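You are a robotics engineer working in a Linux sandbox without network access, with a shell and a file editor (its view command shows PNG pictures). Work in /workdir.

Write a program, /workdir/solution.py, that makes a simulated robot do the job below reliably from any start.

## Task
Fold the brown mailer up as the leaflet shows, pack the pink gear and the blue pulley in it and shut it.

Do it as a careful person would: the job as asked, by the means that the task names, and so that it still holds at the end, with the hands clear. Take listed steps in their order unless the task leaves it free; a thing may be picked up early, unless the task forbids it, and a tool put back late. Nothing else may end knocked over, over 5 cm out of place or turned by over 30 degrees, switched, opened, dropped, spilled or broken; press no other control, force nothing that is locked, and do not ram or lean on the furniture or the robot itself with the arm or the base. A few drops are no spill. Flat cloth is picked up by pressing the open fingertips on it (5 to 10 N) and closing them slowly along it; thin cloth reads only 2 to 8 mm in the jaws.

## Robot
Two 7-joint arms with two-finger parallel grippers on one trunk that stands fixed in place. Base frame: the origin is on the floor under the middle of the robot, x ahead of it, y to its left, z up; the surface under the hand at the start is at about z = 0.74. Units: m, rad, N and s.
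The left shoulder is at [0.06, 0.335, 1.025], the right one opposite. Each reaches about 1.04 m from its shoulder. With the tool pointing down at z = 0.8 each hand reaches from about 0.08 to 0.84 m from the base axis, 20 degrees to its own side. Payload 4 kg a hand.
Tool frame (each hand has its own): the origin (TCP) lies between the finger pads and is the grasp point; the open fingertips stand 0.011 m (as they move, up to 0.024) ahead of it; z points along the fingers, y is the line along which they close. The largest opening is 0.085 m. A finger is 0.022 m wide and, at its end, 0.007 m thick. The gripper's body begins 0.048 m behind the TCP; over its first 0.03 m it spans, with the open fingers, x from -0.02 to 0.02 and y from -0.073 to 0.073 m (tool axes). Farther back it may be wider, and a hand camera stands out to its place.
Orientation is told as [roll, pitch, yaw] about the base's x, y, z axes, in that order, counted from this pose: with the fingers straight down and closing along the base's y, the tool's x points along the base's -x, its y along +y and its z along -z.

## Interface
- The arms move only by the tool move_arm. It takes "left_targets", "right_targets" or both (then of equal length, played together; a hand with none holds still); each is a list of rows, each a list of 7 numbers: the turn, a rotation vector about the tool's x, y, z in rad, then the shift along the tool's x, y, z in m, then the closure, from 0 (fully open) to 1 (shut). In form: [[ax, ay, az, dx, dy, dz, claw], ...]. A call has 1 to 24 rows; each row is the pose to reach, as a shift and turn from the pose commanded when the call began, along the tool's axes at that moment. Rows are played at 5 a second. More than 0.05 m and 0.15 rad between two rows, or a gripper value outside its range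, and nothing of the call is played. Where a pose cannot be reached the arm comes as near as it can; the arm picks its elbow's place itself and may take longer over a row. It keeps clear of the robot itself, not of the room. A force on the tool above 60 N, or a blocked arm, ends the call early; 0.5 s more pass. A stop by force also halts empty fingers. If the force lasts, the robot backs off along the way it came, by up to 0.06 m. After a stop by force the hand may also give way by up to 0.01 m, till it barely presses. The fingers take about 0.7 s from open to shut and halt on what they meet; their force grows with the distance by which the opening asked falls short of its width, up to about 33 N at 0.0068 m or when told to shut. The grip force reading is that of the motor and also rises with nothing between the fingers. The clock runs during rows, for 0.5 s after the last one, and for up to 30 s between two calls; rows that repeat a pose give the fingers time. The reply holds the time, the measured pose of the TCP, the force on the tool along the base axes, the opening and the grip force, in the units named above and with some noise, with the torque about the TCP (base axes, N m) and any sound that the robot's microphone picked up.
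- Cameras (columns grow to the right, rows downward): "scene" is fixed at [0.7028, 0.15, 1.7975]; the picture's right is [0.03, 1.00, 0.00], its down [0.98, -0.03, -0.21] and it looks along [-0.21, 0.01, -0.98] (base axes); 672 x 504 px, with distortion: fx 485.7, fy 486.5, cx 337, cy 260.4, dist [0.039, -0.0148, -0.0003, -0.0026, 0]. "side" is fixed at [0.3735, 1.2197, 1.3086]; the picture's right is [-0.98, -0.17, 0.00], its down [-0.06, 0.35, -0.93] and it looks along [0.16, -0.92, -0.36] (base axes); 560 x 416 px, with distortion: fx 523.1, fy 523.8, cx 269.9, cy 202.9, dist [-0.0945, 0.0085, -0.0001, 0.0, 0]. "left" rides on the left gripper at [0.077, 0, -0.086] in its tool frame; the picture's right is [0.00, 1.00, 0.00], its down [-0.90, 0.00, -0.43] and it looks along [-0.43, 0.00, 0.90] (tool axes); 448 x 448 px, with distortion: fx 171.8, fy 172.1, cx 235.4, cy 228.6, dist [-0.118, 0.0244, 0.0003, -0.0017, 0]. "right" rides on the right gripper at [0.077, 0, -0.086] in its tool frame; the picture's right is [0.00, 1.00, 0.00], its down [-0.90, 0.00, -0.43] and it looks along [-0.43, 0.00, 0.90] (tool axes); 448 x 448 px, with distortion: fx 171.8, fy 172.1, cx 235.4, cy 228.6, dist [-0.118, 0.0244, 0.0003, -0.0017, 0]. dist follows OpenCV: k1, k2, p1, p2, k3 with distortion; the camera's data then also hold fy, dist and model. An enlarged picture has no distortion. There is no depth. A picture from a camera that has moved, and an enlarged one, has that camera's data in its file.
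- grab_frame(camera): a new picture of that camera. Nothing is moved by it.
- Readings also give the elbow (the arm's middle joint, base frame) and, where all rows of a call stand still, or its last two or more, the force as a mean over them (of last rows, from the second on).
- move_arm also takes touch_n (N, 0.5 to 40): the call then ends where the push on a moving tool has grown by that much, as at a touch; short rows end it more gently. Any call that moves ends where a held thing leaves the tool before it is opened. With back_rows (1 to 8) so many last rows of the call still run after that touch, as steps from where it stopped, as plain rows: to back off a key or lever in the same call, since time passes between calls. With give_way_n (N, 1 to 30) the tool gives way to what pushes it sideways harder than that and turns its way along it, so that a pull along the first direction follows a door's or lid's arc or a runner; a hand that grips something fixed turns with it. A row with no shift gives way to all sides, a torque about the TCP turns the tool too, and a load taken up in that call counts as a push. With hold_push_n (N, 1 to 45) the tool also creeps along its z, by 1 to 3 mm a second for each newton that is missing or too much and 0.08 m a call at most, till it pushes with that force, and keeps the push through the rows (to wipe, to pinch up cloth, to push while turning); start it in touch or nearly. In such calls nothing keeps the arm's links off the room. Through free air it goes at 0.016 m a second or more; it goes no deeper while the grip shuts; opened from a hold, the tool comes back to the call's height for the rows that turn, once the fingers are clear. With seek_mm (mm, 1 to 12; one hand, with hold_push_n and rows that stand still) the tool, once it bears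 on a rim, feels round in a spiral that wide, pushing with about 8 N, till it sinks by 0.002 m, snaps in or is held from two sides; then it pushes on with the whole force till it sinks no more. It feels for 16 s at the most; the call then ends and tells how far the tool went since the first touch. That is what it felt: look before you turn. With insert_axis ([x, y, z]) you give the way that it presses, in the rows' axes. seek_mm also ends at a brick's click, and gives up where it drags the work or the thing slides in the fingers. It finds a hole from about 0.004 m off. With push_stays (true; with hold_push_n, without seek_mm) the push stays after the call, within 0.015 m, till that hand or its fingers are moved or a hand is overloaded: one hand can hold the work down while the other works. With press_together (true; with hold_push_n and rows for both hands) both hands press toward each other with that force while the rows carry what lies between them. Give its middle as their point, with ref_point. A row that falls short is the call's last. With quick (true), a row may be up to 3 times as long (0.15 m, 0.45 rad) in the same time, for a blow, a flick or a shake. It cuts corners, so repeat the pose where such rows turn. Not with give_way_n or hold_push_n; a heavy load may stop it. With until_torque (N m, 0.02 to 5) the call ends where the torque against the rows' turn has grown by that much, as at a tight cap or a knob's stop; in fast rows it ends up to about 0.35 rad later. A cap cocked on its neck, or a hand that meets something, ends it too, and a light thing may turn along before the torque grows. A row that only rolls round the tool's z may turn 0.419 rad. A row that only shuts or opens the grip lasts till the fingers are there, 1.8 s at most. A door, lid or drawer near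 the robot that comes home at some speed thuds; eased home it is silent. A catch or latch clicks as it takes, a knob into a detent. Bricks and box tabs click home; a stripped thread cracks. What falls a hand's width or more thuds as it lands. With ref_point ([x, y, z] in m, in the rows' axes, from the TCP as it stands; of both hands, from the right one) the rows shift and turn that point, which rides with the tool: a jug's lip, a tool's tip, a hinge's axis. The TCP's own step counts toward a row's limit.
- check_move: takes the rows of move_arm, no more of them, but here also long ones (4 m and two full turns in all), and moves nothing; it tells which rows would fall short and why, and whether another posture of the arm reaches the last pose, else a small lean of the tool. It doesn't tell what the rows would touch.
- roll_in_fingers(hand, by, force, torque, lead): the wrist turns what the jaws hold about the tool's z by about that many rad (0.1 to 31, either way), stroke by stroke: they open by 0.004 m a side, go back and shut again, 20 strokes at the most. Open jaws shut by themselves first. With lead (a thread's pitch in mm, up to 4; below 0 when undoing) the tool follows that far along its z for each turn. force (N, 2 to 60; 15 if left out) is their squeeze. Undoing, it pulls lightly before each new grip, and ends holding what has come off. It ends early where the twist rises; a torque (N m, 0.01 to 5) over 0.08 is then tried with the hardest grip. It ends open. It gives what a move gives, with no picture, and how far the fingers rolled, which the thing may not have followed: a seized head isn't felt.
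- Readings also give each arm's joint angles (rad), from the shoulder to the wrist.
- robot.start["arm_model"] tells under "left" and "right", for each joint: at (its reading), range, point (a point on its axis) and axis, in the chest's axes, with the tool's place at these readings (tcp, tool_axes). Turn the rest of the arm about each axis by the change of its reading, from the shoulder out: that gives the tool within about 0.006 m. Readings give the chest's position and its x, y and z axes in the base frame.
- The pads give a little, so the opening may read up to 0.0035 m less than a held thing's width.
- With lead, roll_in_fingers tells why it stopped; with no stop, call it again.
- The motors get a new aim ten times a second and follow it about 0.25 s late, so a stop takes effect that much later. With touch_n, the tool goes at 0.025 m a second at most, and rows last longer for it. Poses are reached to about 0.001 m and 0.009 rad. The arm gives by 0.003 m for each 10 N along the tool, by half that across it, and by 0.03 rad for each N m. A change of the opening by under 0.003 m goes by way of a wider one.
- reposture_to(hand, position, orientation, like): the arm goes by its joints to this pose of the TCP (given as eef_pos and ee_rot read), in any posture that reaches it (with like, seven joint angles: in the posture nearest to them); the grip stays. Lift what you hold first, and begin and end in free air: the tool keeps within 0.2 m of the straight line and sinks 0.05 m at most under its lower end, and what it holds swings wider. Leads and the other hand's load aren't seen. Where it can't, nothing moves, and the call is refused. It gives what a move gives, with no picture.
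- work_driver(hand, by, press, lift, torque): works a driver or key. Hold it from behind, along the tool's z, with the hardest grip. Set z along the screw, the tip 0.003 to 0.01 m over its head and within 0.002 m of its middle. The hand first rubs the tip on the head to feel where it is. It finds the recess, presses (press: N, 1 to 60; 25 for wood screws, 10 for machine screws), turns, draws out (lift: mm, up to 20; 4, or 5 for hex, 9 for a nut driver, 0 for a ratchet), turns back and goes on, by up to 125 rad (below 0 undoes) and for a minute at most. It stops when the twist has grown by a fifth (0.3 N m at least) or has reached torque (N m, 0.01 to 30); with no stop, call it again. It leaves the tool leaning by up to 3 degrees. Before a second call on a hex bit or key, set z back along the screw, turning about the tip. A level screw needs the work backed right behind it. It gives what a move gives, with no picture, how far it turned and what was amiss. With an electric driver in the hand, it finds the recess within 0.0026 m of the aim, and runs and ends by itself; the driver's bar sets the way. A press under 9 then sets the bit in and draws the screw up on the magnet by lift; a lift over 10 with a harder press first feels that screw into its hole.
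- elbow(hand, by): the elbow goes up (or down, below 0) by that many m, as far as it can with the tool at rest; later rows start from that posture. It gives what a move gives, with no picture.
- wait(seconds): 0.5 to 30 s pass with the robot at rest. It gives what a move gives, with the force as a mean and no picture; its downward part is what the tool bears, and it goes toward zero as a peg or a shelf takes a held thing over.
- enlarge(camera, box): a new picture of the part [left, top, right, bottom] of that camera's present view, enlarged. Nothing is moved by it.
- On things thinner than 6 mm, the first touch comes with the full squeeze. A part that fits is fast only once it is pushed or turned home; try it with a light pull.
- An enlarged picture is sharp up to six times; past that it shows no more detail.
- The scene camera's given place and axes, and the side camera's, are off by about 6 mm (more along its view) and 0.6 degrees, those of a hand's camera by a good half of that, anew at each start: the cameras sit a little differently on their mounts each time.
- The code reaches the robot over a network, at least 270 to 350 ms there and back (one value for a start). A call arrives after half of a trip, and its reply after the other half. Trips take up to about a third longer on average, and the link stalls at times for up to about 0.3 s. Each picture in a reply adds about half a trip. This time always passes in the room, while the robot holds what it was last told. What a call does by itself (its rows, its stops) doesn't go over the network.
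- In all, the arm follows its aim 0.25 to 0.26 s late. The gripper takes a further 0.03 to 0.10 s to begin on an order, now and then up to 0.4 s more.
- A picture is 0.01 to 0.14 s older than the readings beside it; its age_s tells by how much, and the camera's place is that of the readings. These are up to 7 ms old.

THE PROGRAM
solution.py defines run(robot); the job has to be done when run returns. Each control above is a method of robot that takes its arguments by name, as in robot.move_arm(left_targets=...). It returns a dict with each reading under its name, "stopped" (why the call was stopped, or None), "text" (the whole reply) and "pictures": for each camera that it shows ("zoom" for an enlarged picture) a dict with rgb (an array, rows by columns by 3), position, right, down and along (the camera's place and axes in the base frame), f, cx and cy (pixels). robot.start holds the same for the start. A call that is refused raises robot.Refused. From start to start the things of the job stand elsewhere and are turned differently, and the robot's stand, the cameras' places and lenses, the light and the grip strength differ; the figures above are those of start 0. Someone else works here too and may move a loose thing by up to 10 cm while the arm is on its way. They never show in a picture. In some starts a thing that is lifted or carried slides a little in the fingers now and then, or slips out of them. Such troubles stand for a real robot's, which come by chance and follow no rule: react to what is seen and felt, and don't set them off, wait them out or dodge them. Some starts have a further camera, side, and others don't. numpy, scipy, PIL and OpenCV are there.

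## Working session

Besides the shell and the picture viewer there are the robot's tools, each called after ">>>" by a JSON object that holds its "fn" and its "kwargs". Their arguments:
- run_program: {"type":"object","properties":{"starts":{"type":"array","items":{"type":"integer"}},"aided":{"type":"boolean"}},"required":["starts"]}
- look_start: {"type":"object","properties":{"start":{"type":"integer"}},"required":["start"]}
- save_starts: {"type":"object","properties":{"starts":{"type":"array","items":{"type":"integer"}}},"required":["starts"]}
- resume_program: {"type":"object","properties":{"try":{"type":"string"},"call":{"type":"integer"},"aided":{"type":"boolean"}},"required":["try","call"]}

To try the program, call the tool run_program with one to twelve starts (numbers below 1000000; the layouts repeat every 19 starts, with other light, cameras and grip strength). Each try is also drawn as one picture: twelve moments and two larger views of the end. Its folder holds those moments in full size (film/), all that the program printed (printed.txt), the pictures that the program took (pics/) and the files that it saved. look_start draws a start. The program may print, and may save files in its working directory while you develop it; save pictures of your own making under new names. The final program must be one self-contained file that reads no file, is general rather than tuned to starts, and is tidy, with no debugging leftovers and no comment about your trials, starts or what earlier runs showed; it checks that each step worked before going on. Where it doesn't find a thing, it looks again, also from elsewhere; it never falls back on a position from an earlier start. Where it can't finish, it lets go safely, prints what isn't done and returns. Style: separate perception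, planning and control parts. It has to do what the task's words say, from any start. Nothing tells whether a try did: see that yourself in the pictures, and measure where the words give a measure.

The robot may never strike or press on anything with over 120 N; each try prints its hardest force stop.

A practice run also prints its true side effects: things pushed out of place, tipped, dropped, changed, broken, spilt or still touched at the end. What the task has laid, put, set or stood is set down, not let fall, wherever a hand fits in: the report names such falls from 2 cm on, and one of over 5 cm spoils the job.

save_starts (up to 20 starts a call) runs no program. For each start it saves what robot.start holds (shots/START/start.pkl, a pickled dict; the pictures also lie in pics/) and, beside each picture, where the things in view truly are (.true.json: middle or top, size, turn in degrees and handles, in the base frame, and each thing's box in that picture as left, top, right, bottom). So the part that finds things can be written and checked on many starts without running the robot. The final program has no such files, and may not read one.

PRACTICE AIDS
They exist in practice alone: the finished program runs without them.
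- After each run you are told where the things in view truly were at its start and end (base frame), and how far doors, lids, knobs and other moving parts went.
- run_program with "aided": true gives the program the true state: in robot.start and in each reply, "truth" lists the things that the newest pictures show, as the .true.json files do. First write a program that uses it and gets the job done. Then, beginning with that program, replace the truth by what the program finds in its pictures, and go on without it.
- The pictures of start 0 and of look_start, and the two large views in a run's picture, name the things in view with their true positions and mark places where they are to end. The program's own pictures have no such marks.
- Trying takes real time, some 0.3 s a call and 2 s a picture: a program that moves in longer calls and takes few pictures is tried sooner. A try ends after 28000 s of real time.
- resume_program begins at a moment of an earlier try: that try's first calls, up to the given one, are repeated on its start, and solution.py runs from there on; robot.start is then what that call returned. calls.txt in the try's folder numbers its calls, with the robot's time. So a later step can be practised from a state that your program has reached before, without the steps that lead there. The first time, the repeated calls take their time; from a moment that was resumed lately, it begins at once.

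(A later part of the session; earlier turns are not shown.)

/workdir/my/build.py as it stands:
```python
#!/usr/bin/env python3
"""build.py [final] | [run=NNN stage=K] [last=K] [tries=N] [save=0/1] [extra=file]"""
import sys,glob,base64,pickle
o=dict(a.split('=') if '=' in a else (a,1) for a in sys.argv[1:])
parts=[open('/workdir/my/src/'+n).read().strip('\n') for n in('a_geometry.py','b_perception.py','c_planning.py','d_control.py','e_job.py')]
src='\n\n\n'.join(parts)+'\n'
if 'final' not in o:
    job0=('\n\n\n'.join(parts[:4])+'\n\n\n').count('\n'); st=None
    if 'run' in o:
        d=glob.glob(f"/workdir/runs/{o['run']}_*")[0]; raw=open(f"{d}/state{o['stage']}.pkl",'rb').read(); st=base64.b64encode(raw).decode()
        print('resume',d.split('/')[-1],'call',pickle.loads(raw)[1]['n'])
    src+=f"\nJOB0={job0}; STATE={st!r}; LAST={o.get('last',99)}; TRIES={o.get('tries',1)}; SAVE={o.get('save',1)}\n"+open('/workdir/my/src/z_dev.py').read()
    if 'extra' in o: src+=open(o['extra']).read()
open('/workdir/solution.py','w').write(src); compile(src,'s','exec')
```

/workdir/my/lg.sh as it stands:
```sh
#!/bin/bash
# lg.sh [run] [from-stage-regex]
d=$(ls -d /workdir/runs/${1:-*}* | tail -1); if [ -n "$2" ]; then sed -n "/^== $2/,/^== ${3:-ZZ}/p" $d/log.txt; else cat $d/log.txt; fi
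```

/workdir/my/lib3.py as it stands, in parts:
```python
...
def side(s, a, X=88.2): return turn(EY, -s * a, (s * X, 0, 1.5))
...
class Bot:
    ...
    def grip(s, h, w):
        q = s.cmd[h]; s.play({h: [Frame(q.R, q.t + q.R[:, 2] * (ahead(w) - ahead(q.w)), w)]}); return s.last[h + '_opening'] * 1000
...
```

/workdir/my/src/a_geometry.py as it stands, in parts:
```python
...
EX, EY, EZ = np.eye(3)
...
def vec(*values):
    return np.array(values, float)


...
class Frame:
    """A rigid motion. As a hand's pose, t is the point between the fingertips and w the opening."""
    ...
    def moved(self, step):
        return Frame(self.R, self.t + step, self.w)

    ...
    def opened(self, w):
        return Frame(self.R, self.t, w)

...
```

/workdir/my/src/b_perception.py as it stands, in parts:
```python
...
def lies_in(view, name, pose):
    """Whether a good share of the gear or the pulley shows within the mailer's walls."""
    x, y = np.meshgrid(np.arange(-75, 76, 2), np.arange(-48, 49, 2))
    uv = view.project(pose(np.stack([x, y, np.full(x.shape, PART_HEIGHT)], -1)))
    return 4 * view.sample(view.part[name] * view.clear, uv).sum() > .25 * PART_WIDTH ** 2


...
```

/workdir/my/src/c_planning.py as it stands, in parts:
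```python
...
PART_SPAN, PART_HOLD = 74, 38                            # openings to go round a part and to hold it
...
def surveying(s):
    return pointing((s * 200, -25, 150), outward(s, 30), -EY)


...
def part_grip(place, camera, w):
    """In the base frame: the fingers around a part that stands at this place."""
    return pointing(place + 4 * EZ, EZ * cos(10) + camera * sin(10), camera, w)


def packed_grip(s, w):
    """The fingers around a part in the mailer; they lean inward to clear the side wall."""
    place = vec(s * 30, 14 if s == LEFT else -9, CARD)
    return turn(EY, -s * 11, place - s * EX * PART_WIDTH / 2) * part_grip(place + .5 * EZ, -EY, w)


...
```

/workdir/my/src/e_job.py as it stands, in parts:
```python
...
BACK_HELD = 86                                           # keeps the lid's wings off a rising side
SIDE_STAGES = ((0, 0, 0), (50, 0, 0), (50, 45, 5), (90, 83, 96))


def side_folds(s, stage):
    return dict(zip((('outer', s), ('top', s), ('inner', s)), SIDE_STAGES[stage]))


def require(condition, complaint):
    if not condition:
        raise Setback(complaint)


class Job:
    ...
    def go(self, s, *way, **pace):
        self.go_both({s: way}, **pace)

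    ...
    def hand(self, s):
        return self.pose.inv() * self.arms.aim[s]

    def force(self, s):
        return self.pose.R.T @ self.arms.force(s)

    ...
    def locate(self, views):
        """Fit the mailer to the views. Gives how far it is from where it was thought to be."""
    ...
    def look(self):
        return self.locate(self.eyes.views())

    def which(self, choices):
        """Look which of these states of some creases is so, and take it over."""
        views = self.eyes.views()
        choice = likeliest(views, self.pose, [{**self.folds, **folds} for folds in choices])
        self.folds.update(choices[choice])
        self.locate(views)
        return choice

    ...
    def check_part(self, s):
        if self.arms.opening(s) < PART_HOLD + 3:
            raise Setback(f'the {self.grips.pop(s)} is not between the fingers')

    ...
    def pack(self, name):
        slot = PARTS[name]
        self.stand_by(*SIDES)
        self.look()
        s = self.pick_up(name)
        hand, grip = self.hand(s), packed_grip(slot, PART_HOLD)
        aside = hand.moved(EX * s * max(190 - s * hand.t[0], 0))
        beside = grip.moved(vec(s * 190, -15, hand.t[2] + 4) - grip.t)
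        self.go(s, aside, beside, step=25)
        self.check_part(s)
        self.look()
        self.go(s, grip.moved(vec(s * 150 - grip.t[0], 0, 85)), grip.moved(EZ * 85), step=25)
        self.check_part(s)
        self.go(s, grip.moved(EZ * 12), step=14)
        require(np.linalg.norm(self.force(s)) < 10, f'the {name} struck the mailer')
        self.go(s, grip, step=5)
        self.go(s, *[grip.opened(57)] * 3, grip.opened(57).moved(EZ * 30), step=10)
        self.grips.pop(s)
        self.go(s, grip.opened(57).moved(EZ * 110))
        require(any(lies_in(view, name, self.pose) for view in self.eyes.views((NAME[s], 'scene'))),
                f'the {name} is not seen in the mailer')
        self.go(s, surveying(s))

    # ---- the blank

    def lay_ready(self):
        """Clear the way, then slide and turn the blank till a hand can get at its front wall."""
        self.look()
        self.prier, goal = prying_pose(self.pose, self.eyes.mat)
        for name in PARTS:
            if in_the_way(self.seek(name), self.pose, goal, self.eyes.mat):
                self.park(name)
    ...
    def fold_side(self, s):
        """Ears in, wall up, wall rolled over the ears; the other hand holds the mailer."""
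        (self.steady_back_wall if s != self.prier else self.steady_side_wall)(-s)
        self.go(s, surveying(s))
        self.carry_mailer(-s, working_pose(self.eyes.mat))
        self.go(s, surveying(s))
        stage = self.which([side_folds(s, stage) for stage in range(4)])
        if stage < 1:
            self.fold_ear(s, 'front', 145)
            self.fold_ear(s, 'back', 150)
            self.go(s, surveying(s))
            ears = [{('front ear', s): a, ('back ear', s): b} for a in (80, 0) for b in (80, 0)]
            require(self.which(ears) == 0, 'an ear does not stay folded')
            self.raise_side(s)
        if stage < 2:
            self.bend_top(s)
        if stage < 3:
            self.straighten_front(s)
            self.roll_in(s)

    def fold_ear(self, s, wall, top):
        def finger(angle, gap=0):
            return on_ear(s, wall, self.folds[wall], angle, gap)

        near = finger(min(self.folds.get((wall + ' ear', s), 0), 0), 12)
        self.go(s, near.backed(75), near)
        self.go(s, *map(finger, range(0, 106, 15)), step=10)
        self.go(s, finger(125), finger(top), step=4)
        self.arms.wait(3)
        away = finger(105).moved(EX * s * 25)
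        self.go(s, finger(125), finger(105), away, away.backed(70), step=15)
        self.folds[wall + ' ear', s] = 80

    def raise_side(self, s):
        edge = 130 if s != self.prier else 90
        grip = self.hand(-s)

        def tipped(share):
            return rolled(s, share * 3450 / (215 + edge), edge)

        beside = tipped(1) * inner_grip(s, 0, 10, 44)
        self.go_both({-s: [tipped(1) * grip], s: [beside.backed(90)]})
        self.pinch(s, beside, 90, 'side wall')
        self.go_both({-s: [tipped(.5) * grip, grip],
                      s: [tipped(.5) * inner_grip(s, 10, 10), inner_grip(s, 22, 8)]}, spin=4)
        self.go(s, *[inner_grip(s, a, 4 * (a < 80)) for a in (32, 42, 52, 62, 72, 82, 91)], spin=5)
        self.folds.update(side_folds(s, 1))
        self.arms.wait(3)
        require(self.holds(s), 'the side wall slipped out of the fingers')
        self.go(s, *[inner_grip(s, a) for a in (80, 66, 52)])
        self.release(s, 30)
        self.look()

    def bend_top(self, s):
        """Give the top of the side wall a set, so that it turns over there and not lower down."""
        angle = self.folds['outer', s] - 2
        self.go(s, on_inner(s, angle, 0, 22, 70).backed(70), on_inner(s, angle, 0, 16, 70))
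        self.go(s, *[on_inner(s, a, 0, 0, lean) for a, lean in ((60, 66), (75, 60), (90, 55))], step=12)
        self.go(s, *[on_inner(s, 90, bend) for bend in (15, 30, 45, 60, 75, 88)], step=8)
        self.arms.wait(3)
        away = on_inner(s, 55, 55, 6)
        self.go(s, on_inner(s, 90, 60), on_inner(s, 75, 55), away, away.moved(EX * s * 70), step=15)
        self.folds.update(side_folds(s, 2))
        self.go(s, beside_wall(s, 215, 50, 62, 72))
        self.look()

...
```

View /workdir/runs/057_start2/film.png

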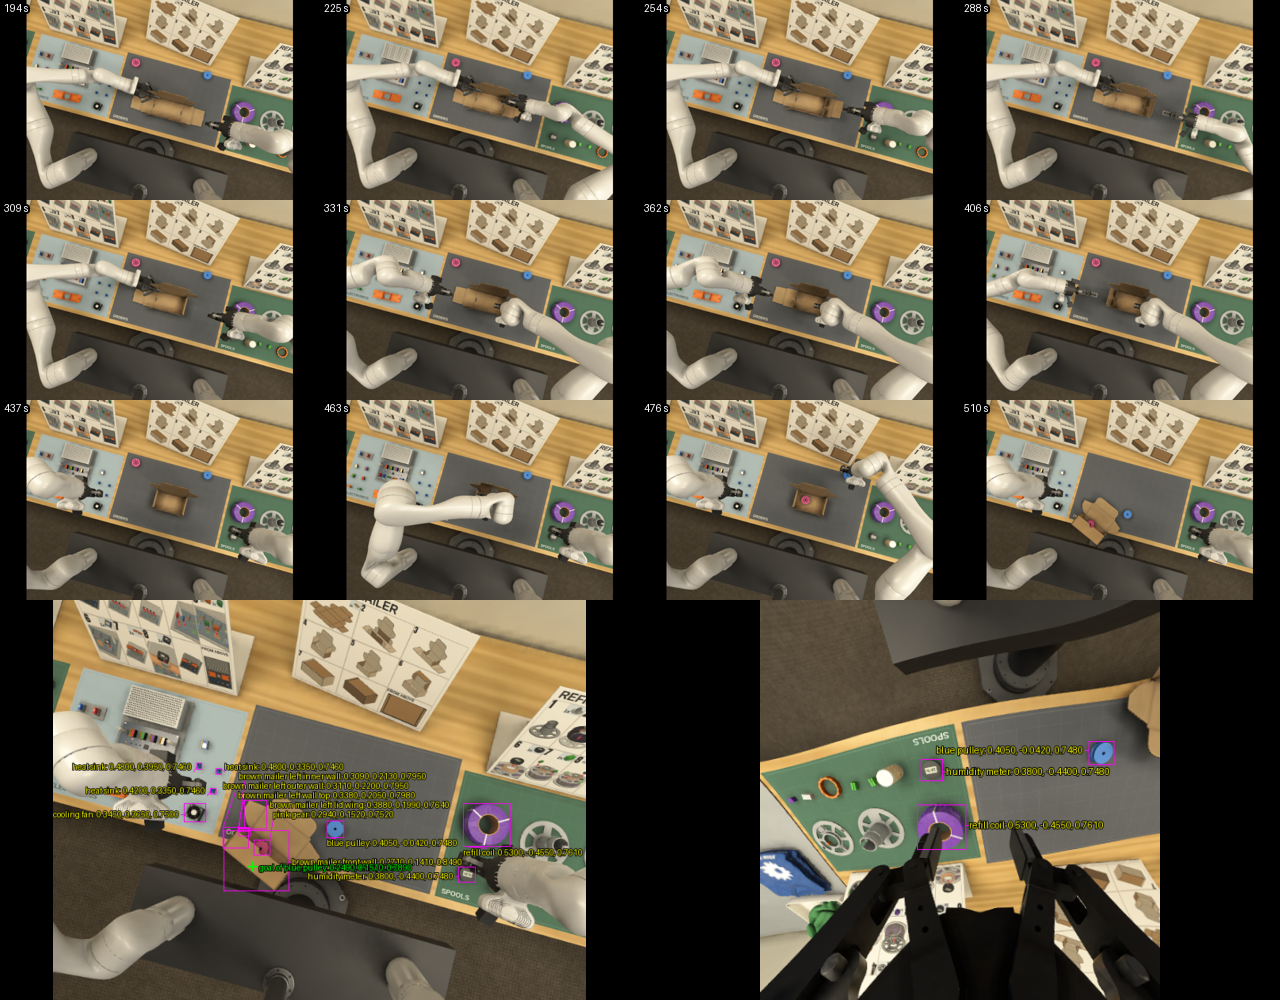

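```bash
cd /workdir/my; cat show.py; cat dry.py; ls ../runs/057_start2/pics | tail -40 | tr '\n' ' '
```

```text
import sys,glob; sys.path.insert(0,'/workdir/my')
from mont import *
d=sorted(glob.glob('/workdir/runs/*'))[-1] if len(sys.argv)<2 or sys.argv[1]=='-' else sorted(glob.glob('/workdir/runs/'+sys.argv[1]+'*'))[-1]
pat=sys.argv[2] if len(sys.argv)>2 else 'g*.png'
fs=sorted(glob.glob(d+'/'+pat))
cols=int(sys.argv[3]) if len(sys.argv)>3 else 3
sc=float(sys.argv[4]) if len(sys.argv)>4 else 0.8
if fs: mont(fs,min(cols,len(fs)),'/workdir/my/m1.png',sc,[f.split('/')[-1][:-4] for f in fs])
import sys,pickle,subprocess; sys.path.insert(0,'/workdir/my')
src='\n'.join(open('/workdir/my/src/'+n).read() for n in('a_geometry.py','b_perception.py','c_planning.py','d_control.py','e_job.py')); exec(src)
from col import truth
import traceback
class Fake:
    class Refused(Exception): pass
    def __init__(s,i):
        s.start=pickle.load(open(f'/workdir/shots/{i}/start.pkl','rb')); s.r=dict(s.start); s.t=0; s.worst={}
    def move_arm(s,**k):
        for n,rows in k.items():
            h=n[:-8]; R=Rotation.from_euler('xyz',s.r[h+'_ee_rot']).as_matrix()@FINGERS_DOWN; p=np.array(s.r[h+'_eef_pos']); last=np.zeros(7)
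            for r in np.array(rows):
                assert np.linalg.norm(r[3:6]-last[3:6])<.05,('step',r,last); assert (Rotation.from_rotvec(r[:3])*Rotation.from_rotvec(last[:3]).inv()).magnitude()<.15; last=r
            s.r[h+'_eef_pos']=p+R@r[3:6]; s.r[h+'_ee_rot']=Rotation.from_matrix(R@Rotation.from_rotvec(r[:3]).as_matrix()@FINGERS_DOWN).as_euler('xyz'); s.r[h+'_opening']=(1-r[6])*.085
        s.t+=len(rows)/5+.85; s.r.update(stopped=None,text=''); return dict(s.r)
    def wait(s,seconds): s.t+=seconds+.35; return dict(s.r)
def require(*a): pass
for i in map(int,sys.argv[1:]):
    T=truth(i); F=Fake(i); job=Job(F); m=T['brown mailer']; job.pose=lying(*np.array(m['centre'][:2])*1000,740,m['yaw'])
    job.eyes.take_bearings([View(c,F.start['pictures'][c],np.vstack([robot_spheres(job.arms.measured(s),job.arms.elbow(s),s) for s in SIDES]),np.zeros(6),job.eyes.mat) for c in('scene','left','right')])
    job.places={n:vec(*np.array(T[n]['centre'][:2])*1000,740) for n in PARTS}
    def views(*a): F.t+=1.5; return []
    job.eyes.views=views; job.locate=lambda *a:0; job.seek=lambda n:job.places[n]; job.calibrate=lambda *a:True; job.check_part=lambda s:None; job.feel_mat=lambda s:0
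    job.arms.bear=lambda hands,f: job.arms.move({s:[h] for s,h in hands.items()})
    job.force=lambda s: vec(0,-12.01,0) if traceback.extract_stack()[-2].name=='pry' and 0 else vec(0,-sys._getframe(1).f_locals.get('force',0),0)
    def which(ch,loose=()):
        k=0 if any(isinstance(n,tuple) and n[0]=='outer' and n not in job.folds for n in ch[0]) else len(ch)-1; job.folds.update(ch[k]); return k
    job.which=which
    play=job.arms.play; near={}
    def spy(rows):
        n=len(next(iter(rows.values())))
        for j in range(n):
            H={s:rows[s][j] if s in rows else job.arms.aim[s] for s in SIDES}; A,B=[robot_spheres(H[s],H[s]((0,0,-400)),s)[:20] for s in SIDES]
            d=(np.linalg.norm(A[:,None,:3]-B[:,:3],axis=2)-A[:,None,3]-B[:,3]).min()
            if d<8:
                w=[f'{f.name}:{f.lineno}' for f in traceback.extract_stack() if f.name in Job.__dict__ and f.name[:2]!='go'][-1]; near[w]=min(near.get(w,99),round(d))
        return play(rows)
    job.arms.play=spy; ts=[]
    for what,step in job.steps()[1:]:
        step(); ts.append(round(F.t))
    job.withdraw(); print(i,job.prier,job.eyes.mat[:2],ts,near)
299_right.json 299_right.png 303_scene.json 303_scene.png 304_left.json 304_left.png 305_right.json 305_right.png 311_left.json 311_left.png 312_scene.json 312_scene.png 315_scene.json 315_scene.png 316_left.json 316_left.png 317_right.json 317_right.png 318_scene.json 318_scene.png 319_left.json 319_left.png 320_right.json 320_right.png 322_scene.json 322_scene.png 323_left.json 323_left.png 324_right.json 324_right.png 328_scene.json 328_scene.png 329_left.json 329_left.png 330_right.json 330_right.png 336_right.json 336_right.png 337_scene.json 337_scene.png 
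```

```bash
cd /workdir/my; python3 - <<'E'
p='src/e_job.py'; s=open(p).read()
old=s[s.index("        hand, grip = self.hand(s), packed_grip(slot, PART_HOLD)"):s.index("    # ---- the blank")]
new='''        grip = packed_grip(slot, PART_HOLD)
        self.go(s, *past_the_wing(s, self.hand(s)), step=25)
        self.check_part(s)
        self.look()
        self.go(s, grip.moved(vec(s * 150 - grip.t[0], -15 - grip.t[1], 85)), grip.moved(EZ * 85), step=25)
        self.check_part(s)
        self.go(s, grip.moved(EZ * 12), step=14)
        require(np.linalg.norm(self.force(s)) < 10, f'the {name} struck the mailer')
        self.go(s, grip, step=5)
        self.go(s, *[grip.opened(57)] * 3, grip.opened(57).moved(EZ * 30), step=10)
        self.grips.pop(s)
        self.go(s, grip.opened(57).moved(EZ * 110), surveying(s))
        require(self.is_packed(name), f'the {name} is not seen in the mailer')

    def is_packed(self, name):
        views = self.eyes.views()
        self.locate(views)
        return any(lies_in(view, name, self.pose) for view in views)

'''
s=s.replace(old,new)
open(p,'w').write(s)
p='src/c_planning.py'; s=open(p).read()
s=s.replace('''def packed_grip(s, w):''','''def past_the_wing(s, hand):
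    """A low way for a hand that holds a part: out beyond the lid's wing, and on to the mailer's side."""
    x, y, z = hand.t
    x = s * max(s * x, 235 if hand.R[1, 0] < -.9 else 280)
    return [Frame(hand.R, (x, y, z), hand.w), part_grip(vec(x, y, z - 4), -EY, hand.w),
            part_grip(vec(s * 225, -15, z - 4), -EY, hand.w)]


def packed_grip(s, w):''')
open(p,'w').write(s)
E
python3 build.py run=057 stage=7
```

```text
resume 057_start2 call 272
```

>>> {"fn": "resume_program", "kwargs": {"try": "057_start2", "call": 272, "aided": true}}

```text
start 2: the program ran to its end; ended at 613 s after 77 calls; force stops 0; side effects: none; picture: runs/058_start2/film.png
truly, at the start (base frame, m): brown mailer middle [0.406, 0.007, 0.741], turned -94.0 degrees; pink gear middle [0.58, 0.185, 0.748], turned -122.0 degrees; brown mailer inside top [0.41, 0.006, 0.743], turned -94.0 degrees; blue pulley middle [0.69, -0.21, 0.748], turned 51.0 degrees; brown mailer right inner wall middle [0.393, -0.179, 0.741], turned to -0.0 degrees (shut 90.0, open 0.0); brown mailer right wall top middle [0.395, -0.146, 0.741], turned to -0.0 degrees (shut 90.0, open 0.0); brown mailer right back ear middle [0.479, -0.106, 0.741], turned to 0.0 degrees (shut 90.0, open 0.0); brown mailer right outer wall middle [0.398, -0.112, 0.741], turned to -0.0 degrees (shut 90.0, open 0.0); brown mailer right lid wing middle [0.561, -0.104, 0.741], turned to 0.0 degrees (shut 90.0, open 0.0); refill coil middle [0.53, -0.455, 0.761], turned -90.0 degrees; brown mailer left inner wall middle [0.419, 0.192, 0.741], turned to -0.0 degrees (shut 90.0, open 0.0); brown mailer left wall top middle [0.417, 0.159, 0.741], turned to -0.0 degrees (shut 90.0, open 0.0); brown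 mailer left back ear middle [0.494, 0.108, 0.741], turned to 0.0 degrees (shut 90.0, open 0.0); humidity meter middle [0.38, -0.44, 0.748], turned -90.0 degrees; heat sink middle [0.48, 0.335, 0.746], turned -93.0 degrees; brown mailer left outer wall middle [0.414, 0.125, 0.741], turned to -0.0 degrees (shut 90.0, open 0.0)
truly, at the end (base frame, m): brown mailer middle [0.467, -0.063, 0.741], turned -88.0 degrees; pink gear middle [0.474, -0.026, 0.751], turned -155.0 degrees; heat sink middle [0.42, 0.335, 0.746], turned -85.0 degrees; cooling fan middle [0.345, 0.365, 0.75], turned -100.0 degrees; heat sink middle [0.48, 0.335, 0.746], turned -93.0 degrees; heat sink middle [0.42, 0.395, 0.746], turned -98.0 degrees; humidity meter middle [0.38, -0.44, 0.748], turned -90.0 degrees; heat sink middle [0.48, 0.395, 0.746], turned -76.0 degrees; brown mailer right wall top middle [0.47, -0.148, 0.803], turned to 82.3 degrees (shut 90.0, open 0.0); refill coil middle [0.53, -0.455, 0.761], turned -90.0 degrees; desiccant pod middle [0.37, -0.53, 0.768], turned -90.0 degrees; wireless module middle [0.545, 0.395, 0.746], turned -83.0 degrees; brown mailer right front ear middle [0.438, -0.149, 0.773], turned to 89.4 degrees (shut 90.0, open 0.0); brown mailer right outer wall middle [0.47, -0.152, 0.772], turned to 89.6 degrees (shut 90.0, open 0.0); brown mailer right lid wing middle [0.471, -0.14, 0.778], turned to 89.0 degrees (shut 90.0, open 0.0); brown mailer right inner wall middle [0.47, -0.144, 0.774], turned to 96.9 degrees (shut 90.0, open 0.0)
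truly, parts that move: brown mailer right inner wall turns from 90 (shut) to 0 (open) degrees: -0 at the start, -0.5 to 105.6 on the way, 96.9 at the end; brown mailer right wall top turns from 90 (shut) to 0 (open) degrees: -0 at the start, -0.1 to 93.8 on the way, 82.3 at the end; brown mailer right back ear turns from 90 (shut) to 0 (open) degrees: 0 at the start, 0 to 145.7 on the way, 89.5 at the end; brown mailer right outer wall turns from 90 (shut) to 0 (open) degrees: -0 at the start, -0 to 90.4 on the way, 89.6 at the end; brown mailer right lid wing turns from 90 (shut) to 0 (open) degrees: 0 at the start, -0.7 to 154.9 on the way, 89 at the end; brown mailer left inner wall turns from 90 (shut) to 0 (open) degrees: -0 at the start, -0.3 to 101.3 on the way, 97.5 at the end; brown mailer left wall top turns from 90 (shut) to 0 (open) degrees: -0 at the start, -0 to 97.9 on the way, 81.7 at the end; brown mailer left back ear turns from 90 (shut) to 0 (open) degrees: 0 at the start, -1.1 to 147.1 on the way, 89.5 at the end
finished
```

```bash
cd /workdir/my; ./lg.sh | cut -c1-200
```

```text
== 7 pack the blue pulley call 272 t=465 first=-1 pose [474 -35 740 -90] mat[504 -36 740]
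273 pack:205>stand_by:83 l[-348 -76 251]w60.8 r[313 -72 250]w60.0
276 FIT pack:206>locate:90 ag0.97 err[0.6 -1.8 0]  |
280 pack:207>pick_up:167 r[175 217 70]w75.1
284 pack:207>pick_up:175 r[174 220 4]w74.4
285 pack:207>pick_up:178 r[174 220 18]w47.4
286 pack_part:485>pack:209 r[225 -14 18]w47.4
289 FIT pack:211>locate:90 ag0.97 err[0.4 -2.0 -0.1]  |
290 pack_part:485>pack:212 r[28 -9 98]w47.4
291 pack_part:485>pack:214 r[29 -9 25]w47.4
292 pack_part:485>pack:216 r[29 -9 19]F[3 -3 11]w47.4
293 pack_part:485>pack:217 r[29 -9 42]w57.8
294 pack_part:485>pack:219 r[199 -24 149]
297 FIT is_packed:224>locate:90 ag0.99 err[0.5 -2.1 0]  |
== 8 shut the lid call 297 t=499 first=-1 pose [475 -35 740 -90] mat[504 -36 740]
298 shut_lid:500>hover:118 l[-200 -27 151] r[161 55 175]w36.0
301 FIT hover:119>locate:90 ag0.99 err[0.1 -1.5 0] front=87 |
302 shut_lid:501>pinch:47 r[153 55 170]w36.0
303 shut_lid:501>pinch:48 r[62 53 128]w36.0
304 shut_lid:501>pinch:51 r[62 54 129]w2.6 m[1 -4 0] l=3
305 shut_lid:502>fold_wing:490 l[-183 91 149] m[1 -3 0]
306 shut_lid:502>fold_wing:491 l[-109 77 121] m[1 -3 0]
307 shut_lid:502>fold_wing:492 l[-58 21 115]F[-1 -1 1]j56=-0.0,-0.04 m[2 -3 0] llw=127
308 shut_lid:502>fold_wing:493 l[-47 36 115]j56=-0.0,-0.36 llw=159
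310 shut_lid:502>fold_wing:495 l[-132 18 133] m[0 -3 0] llw=91
311 shut_lid:503 l[-100 76 145]w45.8 m[0 -3 0]
312 shut_lid:504 l[-70 47 136]w45.8 m[1 -3 0]
313 shut_lid:506 l[-59 52 136]w5.2 m[1 -4 0] llw=172
314 shut_lid:510>release:59 r[62 54 128]w35.8 m[1 -4 1]
315 shut_lid:510>release:61 r[144 55 166]w35.8 m[2 -4 1]
316 shut_lid:511>fold_wing:490 r[183 91 149] m[2 -4 1]
317 shut_lid:511>fold_wing:491 r[109 76 121] m[2 -4 1]
318 shut_lid:511>fold_wing:492 r[58 21 115] m[1 -3 1] rlw=130
319 shut_lid:511>fold_wing:493 r[47 35 115]j56=-0.1,-0.16 m[3 -1 2] rlw=155
321 shut_lid:511>fold_wing:495 r[132 18 133] m[3 -2 2] rlw=89
322 shut_lid:512 r[280 35 240] m[3 -2 2]
323 shut_lid:514>carry_mai:66 l[-35 53 136]w5.2 m[27 -2 2]
324 shut_lid:515 r[38 88 238] m[3 -2 2]
327 FIT shut_lid:516>locate:90 ag0.97 err[0.5 -1.4 -0.9] back=88 rwing=90 |
328 shut_lid:518 r[-15 88 191]
329 shut_lid:519 r[-20 17 158]F[1 1 5] m[-2 -7 -4] tf=109
331 shut_lid:522 l[-59 -10 93]F[1 4 1]w5.2j56=0.7,-0.12 r[-13 -50 71]F[-1 -5 3] m[2 9 1] l=64 tf=106
332 shut_lid:526 r[-7 0 118] m[3 5 0] bw=91 fw=85 tf=101
333 shut_lid:527 r[-6 -7 101]F[1 2 1] m[2 6 0]
334 shut_lid:528>release:59 l[-59 -14 94]w13.8j56=0.7,-0.08 m[3 1 -1] llw=155
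335 shut_lid:528>release:61 l[-88 -19 98]w13.4j56=0.7,-0.00 fw=83 llw=104 tf=99
336 shut_lid:529 l[-200 -25 150]
339 FIT shut_lid:530>locate:90 ag0.97 err[-0.2 -1.9 -0.3] front=83 back=92 lwing=89 lid=62 tuck=96 |
340 shut_lid:531 r[-6 -31 62]F[0 2 4] m[-2 -11 0] l=91 tf=88
342 shut_lid:533 r[-6 -24 129] m[-2 -11 0]
343 shut_lid:534 r[200 -25 150] m[-2 -11 0]
346 FIT which:108>locate:90 ag0.99 err[0.5 -1.5 -0.3] lid=85 |
347 withdraw:561>let_go:76 l[-229 -21 202]
348 withdraw:561>let_go:76 r[232 -16 203]
349 let_go:77>stand_by:83 l[-378 -53 251]w60.3 r[282 -79 250]w60.0
== end call 349 t=613
```

View /workdir/runs/058_start2/film.png

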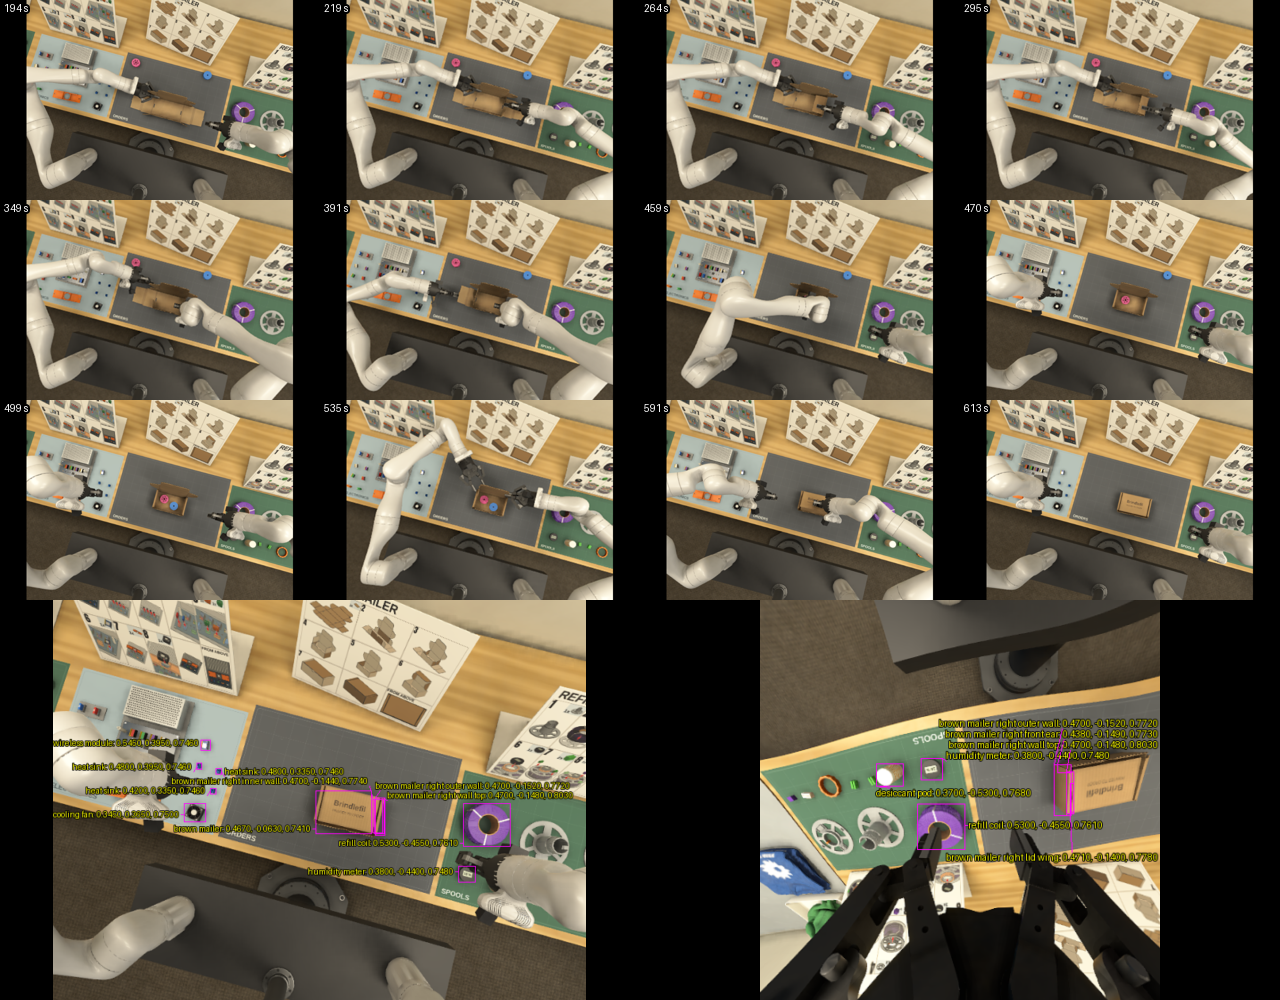

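```bash
cd /workdir/my; python3 - <<'E'
p='src/e_job.py'; s=open(p).read()
s=s.replace('''SIDE_STAGES = ((0, 0, 0), (50, 0, 0), (50, 45, 5), (90, 83, 96))
''','''FLAT, RAISED, BENT, CURLED, CAUGHT = range(5)
SIDE_STAGES = ((0, 0, 0), (50, 0, 0), (50, 45, 5), (50, 45, 60), (90, 83, 96))
''')
s=s.replace('''        stage = self.which([side_folds(s, stage) for stage in range(4)])
        if stage < 1:''','''        stage = self.side_stage(s)
        if stage < RAISED:''')
s=s.replace('if stage < 2:','if stage < BENT:').replace('if stage < 3:','if stage < CAUGHT:')
s=s.replace('''        stage = self.which([side_folds(s, stage) for stage in range(4)])
        require(stage == 3,''','''        require(self.side_stage(s) == CAUGHT,''')
s=s.replace('side_folds(s, 1)','side_folds(s, RAISED)').replace('side_folds(s, 2)','side_folds(s, BENT)')
s=s.replace('''    def fold_ear(self, s, wall, top):''','''    def side_stage(self, s):
        return self.which([side_folds(s, stage) for stage in range(CAUGHT + 1)])

    def fold_ear(self, s, wall, top):''')
open(p,'w').write(s)
E
python3 build.py tries=3; du -sh ../runs; df -h /workdir | tail -1
```

```text
583M	../runs
/dev/vda        252G  2.0G   80G   3% /
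```

>>> {"fn": "run_program", "kwargs": {"starts": [0,1,3,4], "aided": true}}

```text
start 0: the program ran to its end; ended at 582 s after 339 calls; force stops 0; side effects: none; picture: runs/059_start0/film.png
truly, at the start (base frame, m): brown mailer middle [0.48, -0.02, 0.741], turned -23.0 degrees; pink gear middle [0.491, 0.316, 0.748], turned -117.0 degrees; brown mailer inside top [0.482, -0.017, 0.743], turned -23.0 degrees; blue pulley middle [0.46, -0.273, 0.748], turned -47.0 degrees; brown mailer right front ear middle [0.548, -0.136, 0.741], turned to -0.0 degrees (shut 90.0, open 0.0); brown mailer front wall middle [0.448, -0.096, 0.741], turned to 0.0 degrees (shut 90.0, open 0.0); brown mailer left lid wing middle [0.452, 0.168, 0.741], turned to 0.0 degrees (shut 90.0, open 0.0); brown mailer left back ear middle [0.412, 0.096, 0.741], turned to 0.0 degrees (shut 90.0, open 0.0); brown mailer right outer wall middle [0.59, -0.067, 0.741], turned to -0.0 degrees (shut 90.0, open 0.0); brown mailer right wall top middle [0.621, -0.08, 0.741], turned to -0.0 degrees (shut 90.0, open 0.0); brown mailer lid middle [0.543, 0.129, 0.741], turned to -0.0 degrees (shut 90.0, open 0.0); brown mailer right inner wall middle [0.651, -0.093, 0.741], turned to -0.0 degrees (shut 90.0, open 0.0); brown mailer back wall middle [0.512, 0.055, 0.741], turned to -0.0 degrees (shut 90.0, open 0.0); refill coil middle [0.58, -0.405, 0.761], turned -90.0 degrees; brown mailer tuck flap middle [0.573, 0.2, 0.741], turned to -0.0 degrees (shut 90.0, open 0.0); humidity meter middle [0.43, -0.39, 0.748], turned -90.0 degrees
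truly, at the end (base frame, m): brown mailer middle [0.473, 0.011, 0.741], turned -90.0 degrees; pink gear middle [0.491, 0.316, 0.748], turned -117.0 degrees; brown mailer inside top [0.477, 0.011, 0.743], turned -90.0 degrees; blue pulley middle [0.46, -0.273, 0.748], turned -47.0 degrees; humidity meter middle [0.43, -0.39, 0.748], turned -90.0 degrees; cooling fan middle [0.395, 0.415, 0.75], turned -100.0 degrees; heat sink middle [0.47, 0.385, 0.746], turned -85.0 degrees; desiccant pod middle [0.42, -0.48, 0.768], turned -90.0 degrees; heat sink middle [0.47, 0.445, 0.746], turned -98.0 degrees; heat sink middle [0.53, 0.385, 0.746], turned -93.0 degrees; brown mailer left lid wing middle [0.532, 0.111, 0.852], turned to 1.1 degrees (shut 90.0, open 0.0); heat sink middle [0.53, 0.445, 0.746], turned -76.0 degrees; brown mailer right lid wing middle [0.533, -0.088, 0.852], turned to 0.0 degrees (shut 90.0, open 0.0); refill coil middle [0.58, -0.405, 0.761], turned -90.0 degrees; brown mailer left wall top middle [0.473, 0.097, 0.803], turned to 81.4 degrees (shut 90.0, open 0.0); brown mailer right wall top middle [0.473, -0.074, 0.803], turned to 80.4 degrees (shut 90.0, open 0.0)
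truly, parts that move: brown mailer right front ear turns from 90 (shut) to 0 (open) degrees: -0 at the start, -34.2 to 138.5 on the way, 89.4 at the end; brown mailer front wall turns from 90 (shut) to 0 (open) degrees: 0 at the start, 0 to 150.3 on the way, 85.8 at the end; brown mailer left lid wing turns from 90 (shut) to 0 (open) degrees: 0 at the start, 0 to 1.4 on the way, 1.1 at the end; brown mailer left back ear turns from 90 (shut) to 0 (open) degrees: 0 at the start, 0 to 151.4 on the way, 89.4 at the end; brown mailer right outer wall turns from 90 (shut) to 0 (open) degrees: -0 at the start, -0 to 90.4 on the way, 89.6 at the end; brown mailer right wall top turns from 90 (shut) to 0 (open) degrees: -0 at the start, -0.7 to 97.7 on the way, 80.4 at the end; brown mailer lid turns from 90 (shut) to 0 (open) degrees: -0 at the start, -0 to -0 on the way, -0 at the end; brown mailer right inner wall turns from 90 (shut) to 0 (open) degrees: -0 at the start, -1 to 100 on the way, 98.8 at the end
Setback while trying to pack the pink gear: the pink gear does not stay in place.
Setback while trying to pack the pink gear: the pink gear does not stay in place.
Setback while trying to pack the pink gear: the pink gear does not stay in place.
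FAILED pack the pink gear

start 1: the program ran to its end; ended at 500 s after 283 calls; force stops 0; side effects: none; picture: runs/059_start1/film.png
truly, at the start (base frame, m): brown mailer middle [0.442, -0.028, 0.741], turned -79.0 degrees; pink gear middle [0.668, 0.164, 0.748], turned -8.0 degrees; brown mailer inside top [0.446, -0.027, 0.743], turned -79.0 degrees; blue pulley middle [0.696, -0.239, 0.748], turned 82.0 degrees; brown mailer left back ear middle [0.5, 0.094, 0.741], turned to 0.0 degrees (shut 90.0, open 0.0); brown mailer left lid wing middle [0.581, 0.102, 0.741], turned to 0.0 degrees (shut 90.0, open 0.0); brown mailer left wall top middle [0.412, 0.122, 0.741], turned to -0.0 degrees (shut 90.0, open 0.0); brown mailer left inner wall middle [0.405, 0.154, 0.741], turned to -0.0 degrees (shut 90.0, open 0.0); brown mailer left outer wall middle [0.418, 0.089, 0.741], turned to -0.0 degrees (shut 90.0, open 0.0); brown mailer back wall middle [0.522, -0.011, 0.741], turned to -0.0 degrees (shut 90.0, open 0.0); brown mailer lid middle [0.601, 0.005, 0.741], turned to -0.0 degrees (shut 90.0, open 0.0); heat sink middle [0.48, 0.335, 0.746], turned -93.0 degrees; brown mailer right inner wall middle [0.479, -0.21, 0.741], turned to -0.0 degrees (shut 90.0, open 0.0); brown mailer right wall top middle [0.472, -0.177, 0.741], turned to -0.0 degrees (shut 90.0, open 0.0); brown mailer left front ear middle [0.342, 0.062, 0.741], turned to -0.0 degrees (shut 90.0, open 0.0); heat sink middle [0.42, 0.335, 0.746], turned -85.0 degrees
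truly, at the end (base frame, m): brown mailer middle [0.473, -0.036, 0.741], turned -90.0 degrees; pink gear middle [0.649, 0.219, 0.748], turned -8.0 degrees; brown mailer inside top [0.477, -0.036, 0.743], turned -90.0 degrees; blue pulley middle [0.696, -0.239, 0.748], turned 82.0 degrees; heat sink middle [0.42, 0.335, 0.746], turned -85.0 degrees; cooling fan middle [0.345, 0.365, 0.75], turned -100.0 degrees; heat sink middle [0.48, 0.335, 0.746], turned -93.0 degrees; heat sink middle [0.42, 0.395, 0.746], turned -98.0 degrees; humidity meter middle [0.38, -0.44, 0.748], turned -90.0 degrees; heat sink middle [0.48, 0.395, 0.746], turned -76.0 degrees; brown mailer right lid wing middle [0.539, -0.135, 0.852], turned to 0.8 degrees (shut 90.0, open 0.0); refill coil middle [0.53, -0.455, 0.761], turned -90.0 degrees; brown mailer right inner wall middle [0.473, -0.222, 0.743], turned to 1.0 degrees (shut 90.0, open 0.0); desiccant pod middle [0.37, -0.53, 0.768], turned -90.0 degrees; wireless module middle [0.545, 0.395, 0.746], turned -83.0 degrees; brown mailer right wall top middle [0.473, -0.189, 0.742], turned to 1.0 degrees (shut 90.0, open 0.0)
truly, parts that move: brown mailer left back ear turns from 90 (shut) to 0 (open) degrees: 0 at the start, 0 to 149.1 on the way, 89.4 at the end; brown mailer left lid wing turns from 90 (shut) to 0 (open) degrees: 0 at the start, 0 to 1.4 on the way, 1.1 at the end; brown mailer left wall top turns from 90 (shut) to 0 (open) degrees: -0 at the start, -0.7 to 95.7 on the way, 79.7 at the end; brown mailer left inner wall turns from 90 (shut) to 0 (open) degrees: -0 at the start, -1.5 to 109.1 on the way, 99.5 at the end; brown mailer left outer wall turns from 90 (shut) to 0 (open) degrees: -0 at the start, -0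 to 90.7 on the way, 89.6 at the end; brown mailer back wall turns from 90 (shut) to 0 (open) degrees: -0 at the start, -1 to 129.6 on the way, 82.2 at the end; brown mailer lid turns from 90 (shut) to 0 (open) degrees: -0 at the start, -0 to 0.1 on the way, 0 at the end; brown mailer right inner wall turns from 90 (shut) to 0 (open) degrees: -0 at the start, -0.1 to 3.1 on the way, 1 at the end
Setback while trying to fold the second side: an ear does not stay folded.
Setback while trying to fold the second side: an ear does not stay folded.
Setback while trying to fold the second side: an ear does not stay folded.
FAILED fold the second side

start 3: the program ran to its end; ended at 132 s after 98 calls; force stops 0; side effects: none; picture: runs/059_start3/film.png
truly, at the start (base frame, m): brown mailer middle [0.488, -0.082, 0.741], turned -58.0 degrees; pink gear middle [0.369, 0.232, 0.748], turned 98.0 degrees; brown mailer inside top [0.491, -0.08, 0.743], turned -58.0 degrees; blue pulley middle [0.483, -0.364, 0.748], turned 163.0 degrees; brown mailer left lid wing middle [0.572, 0.088, 0.741], turned to 0.0 degrees (shut 90.0, open 0.0); brown mailer left back ear middle [0.499, 0.052, 0.741], turned to 0.0 degrees (shut 90.0, open 0.0); heat sink middle [0.48, 0.285, 0.746], turned -93.0 degrees; brown mailer right front ear middle [0.477, -0.216, 0.741], turned to -0.0 degrees (shut 90.0, open 0.0); brown mailer left inner wall middle [0.389, 0.075, 0.741], turned to -0.0 degrees (shut 90.0, open 0.0); brown mailer left wall top middle [0.406, 0.047, 0.741], turned to -0.0 degrees (shut 90.0, open 0.0); heat sink middle [0.42, 0.285, 0.746], turned -85.0 degrees; brown mailer left outer wall middle [0.424, 0.018, 0.741], turned to -0.0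 degrees (shut 90.0, open 0.0); brown mailer lid middle [0.625, 0.004, 0.741], turned to -0.0 degrees (shut 90.0, open 0.0); brown mailer right wall top middle [0.57, -0.212, 0.741], turned to -0.0 degrees (shut 90.0, open 0.0); brown mailer right inner wall middle [0.587, -0.239, 0.741], turned to -0.0 degrees (shut 90.0, open 0.0); wireless module middle [0.545, 0.345, 0.746], turned -83.0 degrees
truly, at the end (base frame, m): brown mailer middle [0.452, -0.124, 0.742], turned -27.0 degrees; pink gear middle [0.369, 0.232, 0.748], turned 98.0 degrees; brown mailer inside top [0.454, -0.12, 0.743], turned -27.0 degrees; blue pulley middle [0.652, -0.337, 0.748], turned 163.0 degrees; brown mailer front wall middle [0.423, -0.182, 0.769], turned to 63.5 degrees (shut 90.0, open 0.0); brown mailer left front ear middle [0.327, -0.133, 0.768], turned to 0.1 degrees (shut 90.0, open 0.0); brown mailer left outer wall middle [0.346, -0.07, 0.742], turned to 0.0 degrees (shut 90.0, open 0.0); brown mailer right front ear middle [0.519, -0.229, 0.768], turned to -0.0 degrees (shut 90.0, open 0.0); brown mailer left wall top middle [0.315, -0.055, 0.742], turned to -0.0 degrees (shut 90.0, open 0.0); brown mailer left inner wall middle [0.286, -0.04, 0.742], turned to -0.0 degrees (shut 90.0, open 0.0); brown mailer back wall middle [0.489, -0.05, 0.741], turned to 0.0 degrees (shut 90.0, open 0.0); brown mailer right outer wall middle [0.558, -0.177, 0.742], turned to 0.0 degrees (shut 90.0, open 0.0); brown mailer left back ear middle [0.392, -0.003, 0.742], turned to 1.2 degrees (shut 90.0, open 0.0); brown mailer right wall top middle [0.588, -0.192, 0.742], turned to 0.2 degrees (shut 90.0, open 0.0); brown mailer right back ear middle [0.584, -0.1, 0.742], turned to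 0.7 degrees (shut 90.0, open 0.0); brown mailer right inner wall middle [0.618, -0.207, 0.742], turned to 0.0 degrees (shut 90.0, open 0.0)
truly, parts that move: brown mailer left lid wing turns from 90 (shut) to 0 (open) degrees: 0 at the start, -0.1 to 0.3 on the way, -0 at the end; brown mailer left back ear turns from 90 (shut) to 0 (open) degrees: 0 at the start, 0 to 1.3 on the way, 1.2 at the end; brown mailer right front ear turns from 90 (shut) to 0 (open) degrees: -0 at the start, -0 to 0.2 on the way, -0 at the end; brown mailer left inner wall turns from 90 (shut) to 0 (open) degrees: -0 at the start, -0 to -0 on the way, -0 at the end; brown mailer left wall top turns from 90 (shut) to 0 (open) degrees: -0 at the start, -0 to -0 on the way, -0 at the end; brown mailer left outer wall turns from 90 (shut) to 0 (open) degrees: -0 at the start, -0 to 0.3 on the way, 0 at the end; brown mailer lid turns from 90 (shut) to 0 (open) degrees: -0 at the start, -0 to 0.1 on the way, 0 at the end; brown mailer right wall top turns from 90 (shut) to 0 (open) degrees: -0 at the start, -0 to 0.2 on the way, 0.2 at the end
Setback while trying to stand the front and back walls up: the left hand fell short of its pose.
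Setback while letting go: the left hand fell short of its pose.
Setback while letting go: the left hand fell short of its pose.
Setback while letting go: the left hand fell short of its pose.
Setback while trying to stand the front and back walls up: the left hand fell short of its pose.
Setback while letting go: the left hand fell short of its pose.
Setback while letting go: the left hand fell short of its pose.
Setback while letting go: the left hand fell short of its pose.
Setback while trying to stand the front and back walls up: the left hand fell short of its pose.
Setback while letting go: the left hand fell short of its pose.
Setback while letting go: the left hand fell short of its pose.
Setback while letting go: the left hand fell short of its pose.
FAILED stand the front and back walls up

start 4: the program ran to its end; ended at 747 s after 397 calls; force stops 0; side effects: none; picture: runs/059_start4/film.png
truly, at the start (base frame, m): brown mailer middle [0.432, 0.0, 0.741], turned -79.0 degrees; pink gear middle [0.36, 0.316, 0.748], turned 160.0 degrees; brown mailer inside top [0.436, 0.001, 0.743], turned -79.0 degrees; blue pulley middle [0.333, -0.246, 0.748], turned 138.0 degrees; brown mailer right wall top middle [0.461, -0.15, 0.741], turned to -0.0 degrees (shut 90.0, open 0.0); brown mailer right outer wall middle [0.454, -0.117, 0.741], turned to -0.0 degrees (shut 90.0, open 0.0); brown mailer right inner wall middle [0.467, -0.182, 0.741], turned to -0.0 degrees (shut 90.0, open 0.0); brown mailer right front ear middle [0.373, -0.121, 0.741], turned to -0.0 degrees (shut 90.0, open 0.0); brown mailer right back ear middle [0.531, -0.09, 0.741], turned to 0.0 degrees (shut 90.0, open 0.0); brown mailer left inner wall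 middle [0.396, 0.183, 0.741], turned to -0.0 degrees (shut 90.0, open 0.0); brown mailer left wall top middle [0.403, 0.15, 0.741], turned to -0.0 degrees (shut 90.0, open 0.0); brown mailer left back ear middle [0.49, 0.121, 0.741], turned to 0.0 degrees (shut 90.0, open 0.0); brown mailer front wall middle [0.351, -0.015, 0.741], turned to 0.0 degrees (shut 90.0, open 0.0); brown mailer left outer wall middle [0.409, 0.117, 0.741], turned to -0.0 degrees (shut 90.0, open 0.0); brown mailer left lid wing middle [0.572, 0.128, 0.741], turned to 0.0 degrees (shut 90.0, open 0.0); heat sink middle [0.48, 0.435, 0.746], turned -93.0 degrees
truly, at the end (base frame, m): brown mailer middle [0.469, 0.062, 0.741], turned -94.0 degrees; pink gear middle [0.471, 0.095, 0.751], turned 118.0 degrees; brown mailer inside top [0.473, 0.061, 0.743], turned -94.0 degrees; blue pulley middle [0.446, 0.033, 0.751], turned -134.0 degrees; humidity meter middle [0.38, -0.34, 0.748], turned -90.0 degrees; heat sink middle [0.42, 0.435, 0.746], turned -85.0 degrees; desiccant pod middle [0.37, -0.43, 0.768], turned -90.0 degrees; cooling fan middle [0.345, 0.465, 0.75], turned -100.0 degrees; heat sink middle [0.48, 0.435, 0.746], turned -93.0 degrees; refill coil middle [0.53, -0.355, 0.761], turned -90.0 degrees; heat sink middle [0.42, 0.495, 0.746], turned -98.0 degrees; heat sink middle [0.48, 0.495, 0.746], turned -76.0 degrees; brown mailer left wall top middle [0.475, 0.147, 0.803], turned to 82.0 degrees (shut 90.0, open 0.0); brown mailer left front ear middle [0.442, 0.149, 0.773], turned to 89.4 degrees (shut 90.0, open 0.0); wireless module middle [0.545, 0.495, 0.746], turned -83.0 degrees; brown mailer left outer wall middle [0.475, 0.15, 0.772], turned to 89.6 degrees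 (shut 90.0, open 0.0)
truly, parts that move: brown mailer right wall top turns from 90 (shut) to 0 (open) degrees: -0 at the start, -0.3 to 89.8 on the way, 81.9 at the end; brown mailer right outer wall turns from 90 (shut) to 0 (open) degrees: -0 at the start, -0.2 to 90.4 on the way, 89.6 at the end; brown mailer right inner wall turns from 90 (shut) to 0 (open) degrees: -0 at the start, -1 to 98.2 on the way, 97.3 at the end; brown mailer right front ear turns from 90 (shut) to 0 (open) degrees: -0 at the start, -31.3 to 138.9 on the way, 89.4 at the end; brown mailer right back ear turns from 90 (shut) to 0 (open) degrees: 0 at the start, -1.1 to 150.2 on the way, 89.5 at the end; brown mailer left inner wall turns from 90 (shut) to 0 (open) degrees: -0 at the start, -0.2 to 102.8 on the way, 97.2 at the end; brown mailer left wall top turns from 90 (shut) to 0 (open) degrees: -0 at the start, -0 to 93.7 on the way, 82 at the end; brown mailer left back ear turns from 90 (shut) to 0 (open) degrees: 0 at the start, 0 to 144.3 on the way, 89.5 at the end
Setback while trying to fold the first side: the side wall has not caught.
Setback while trying to fold the first side: the side wall has not caught.
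finished
```

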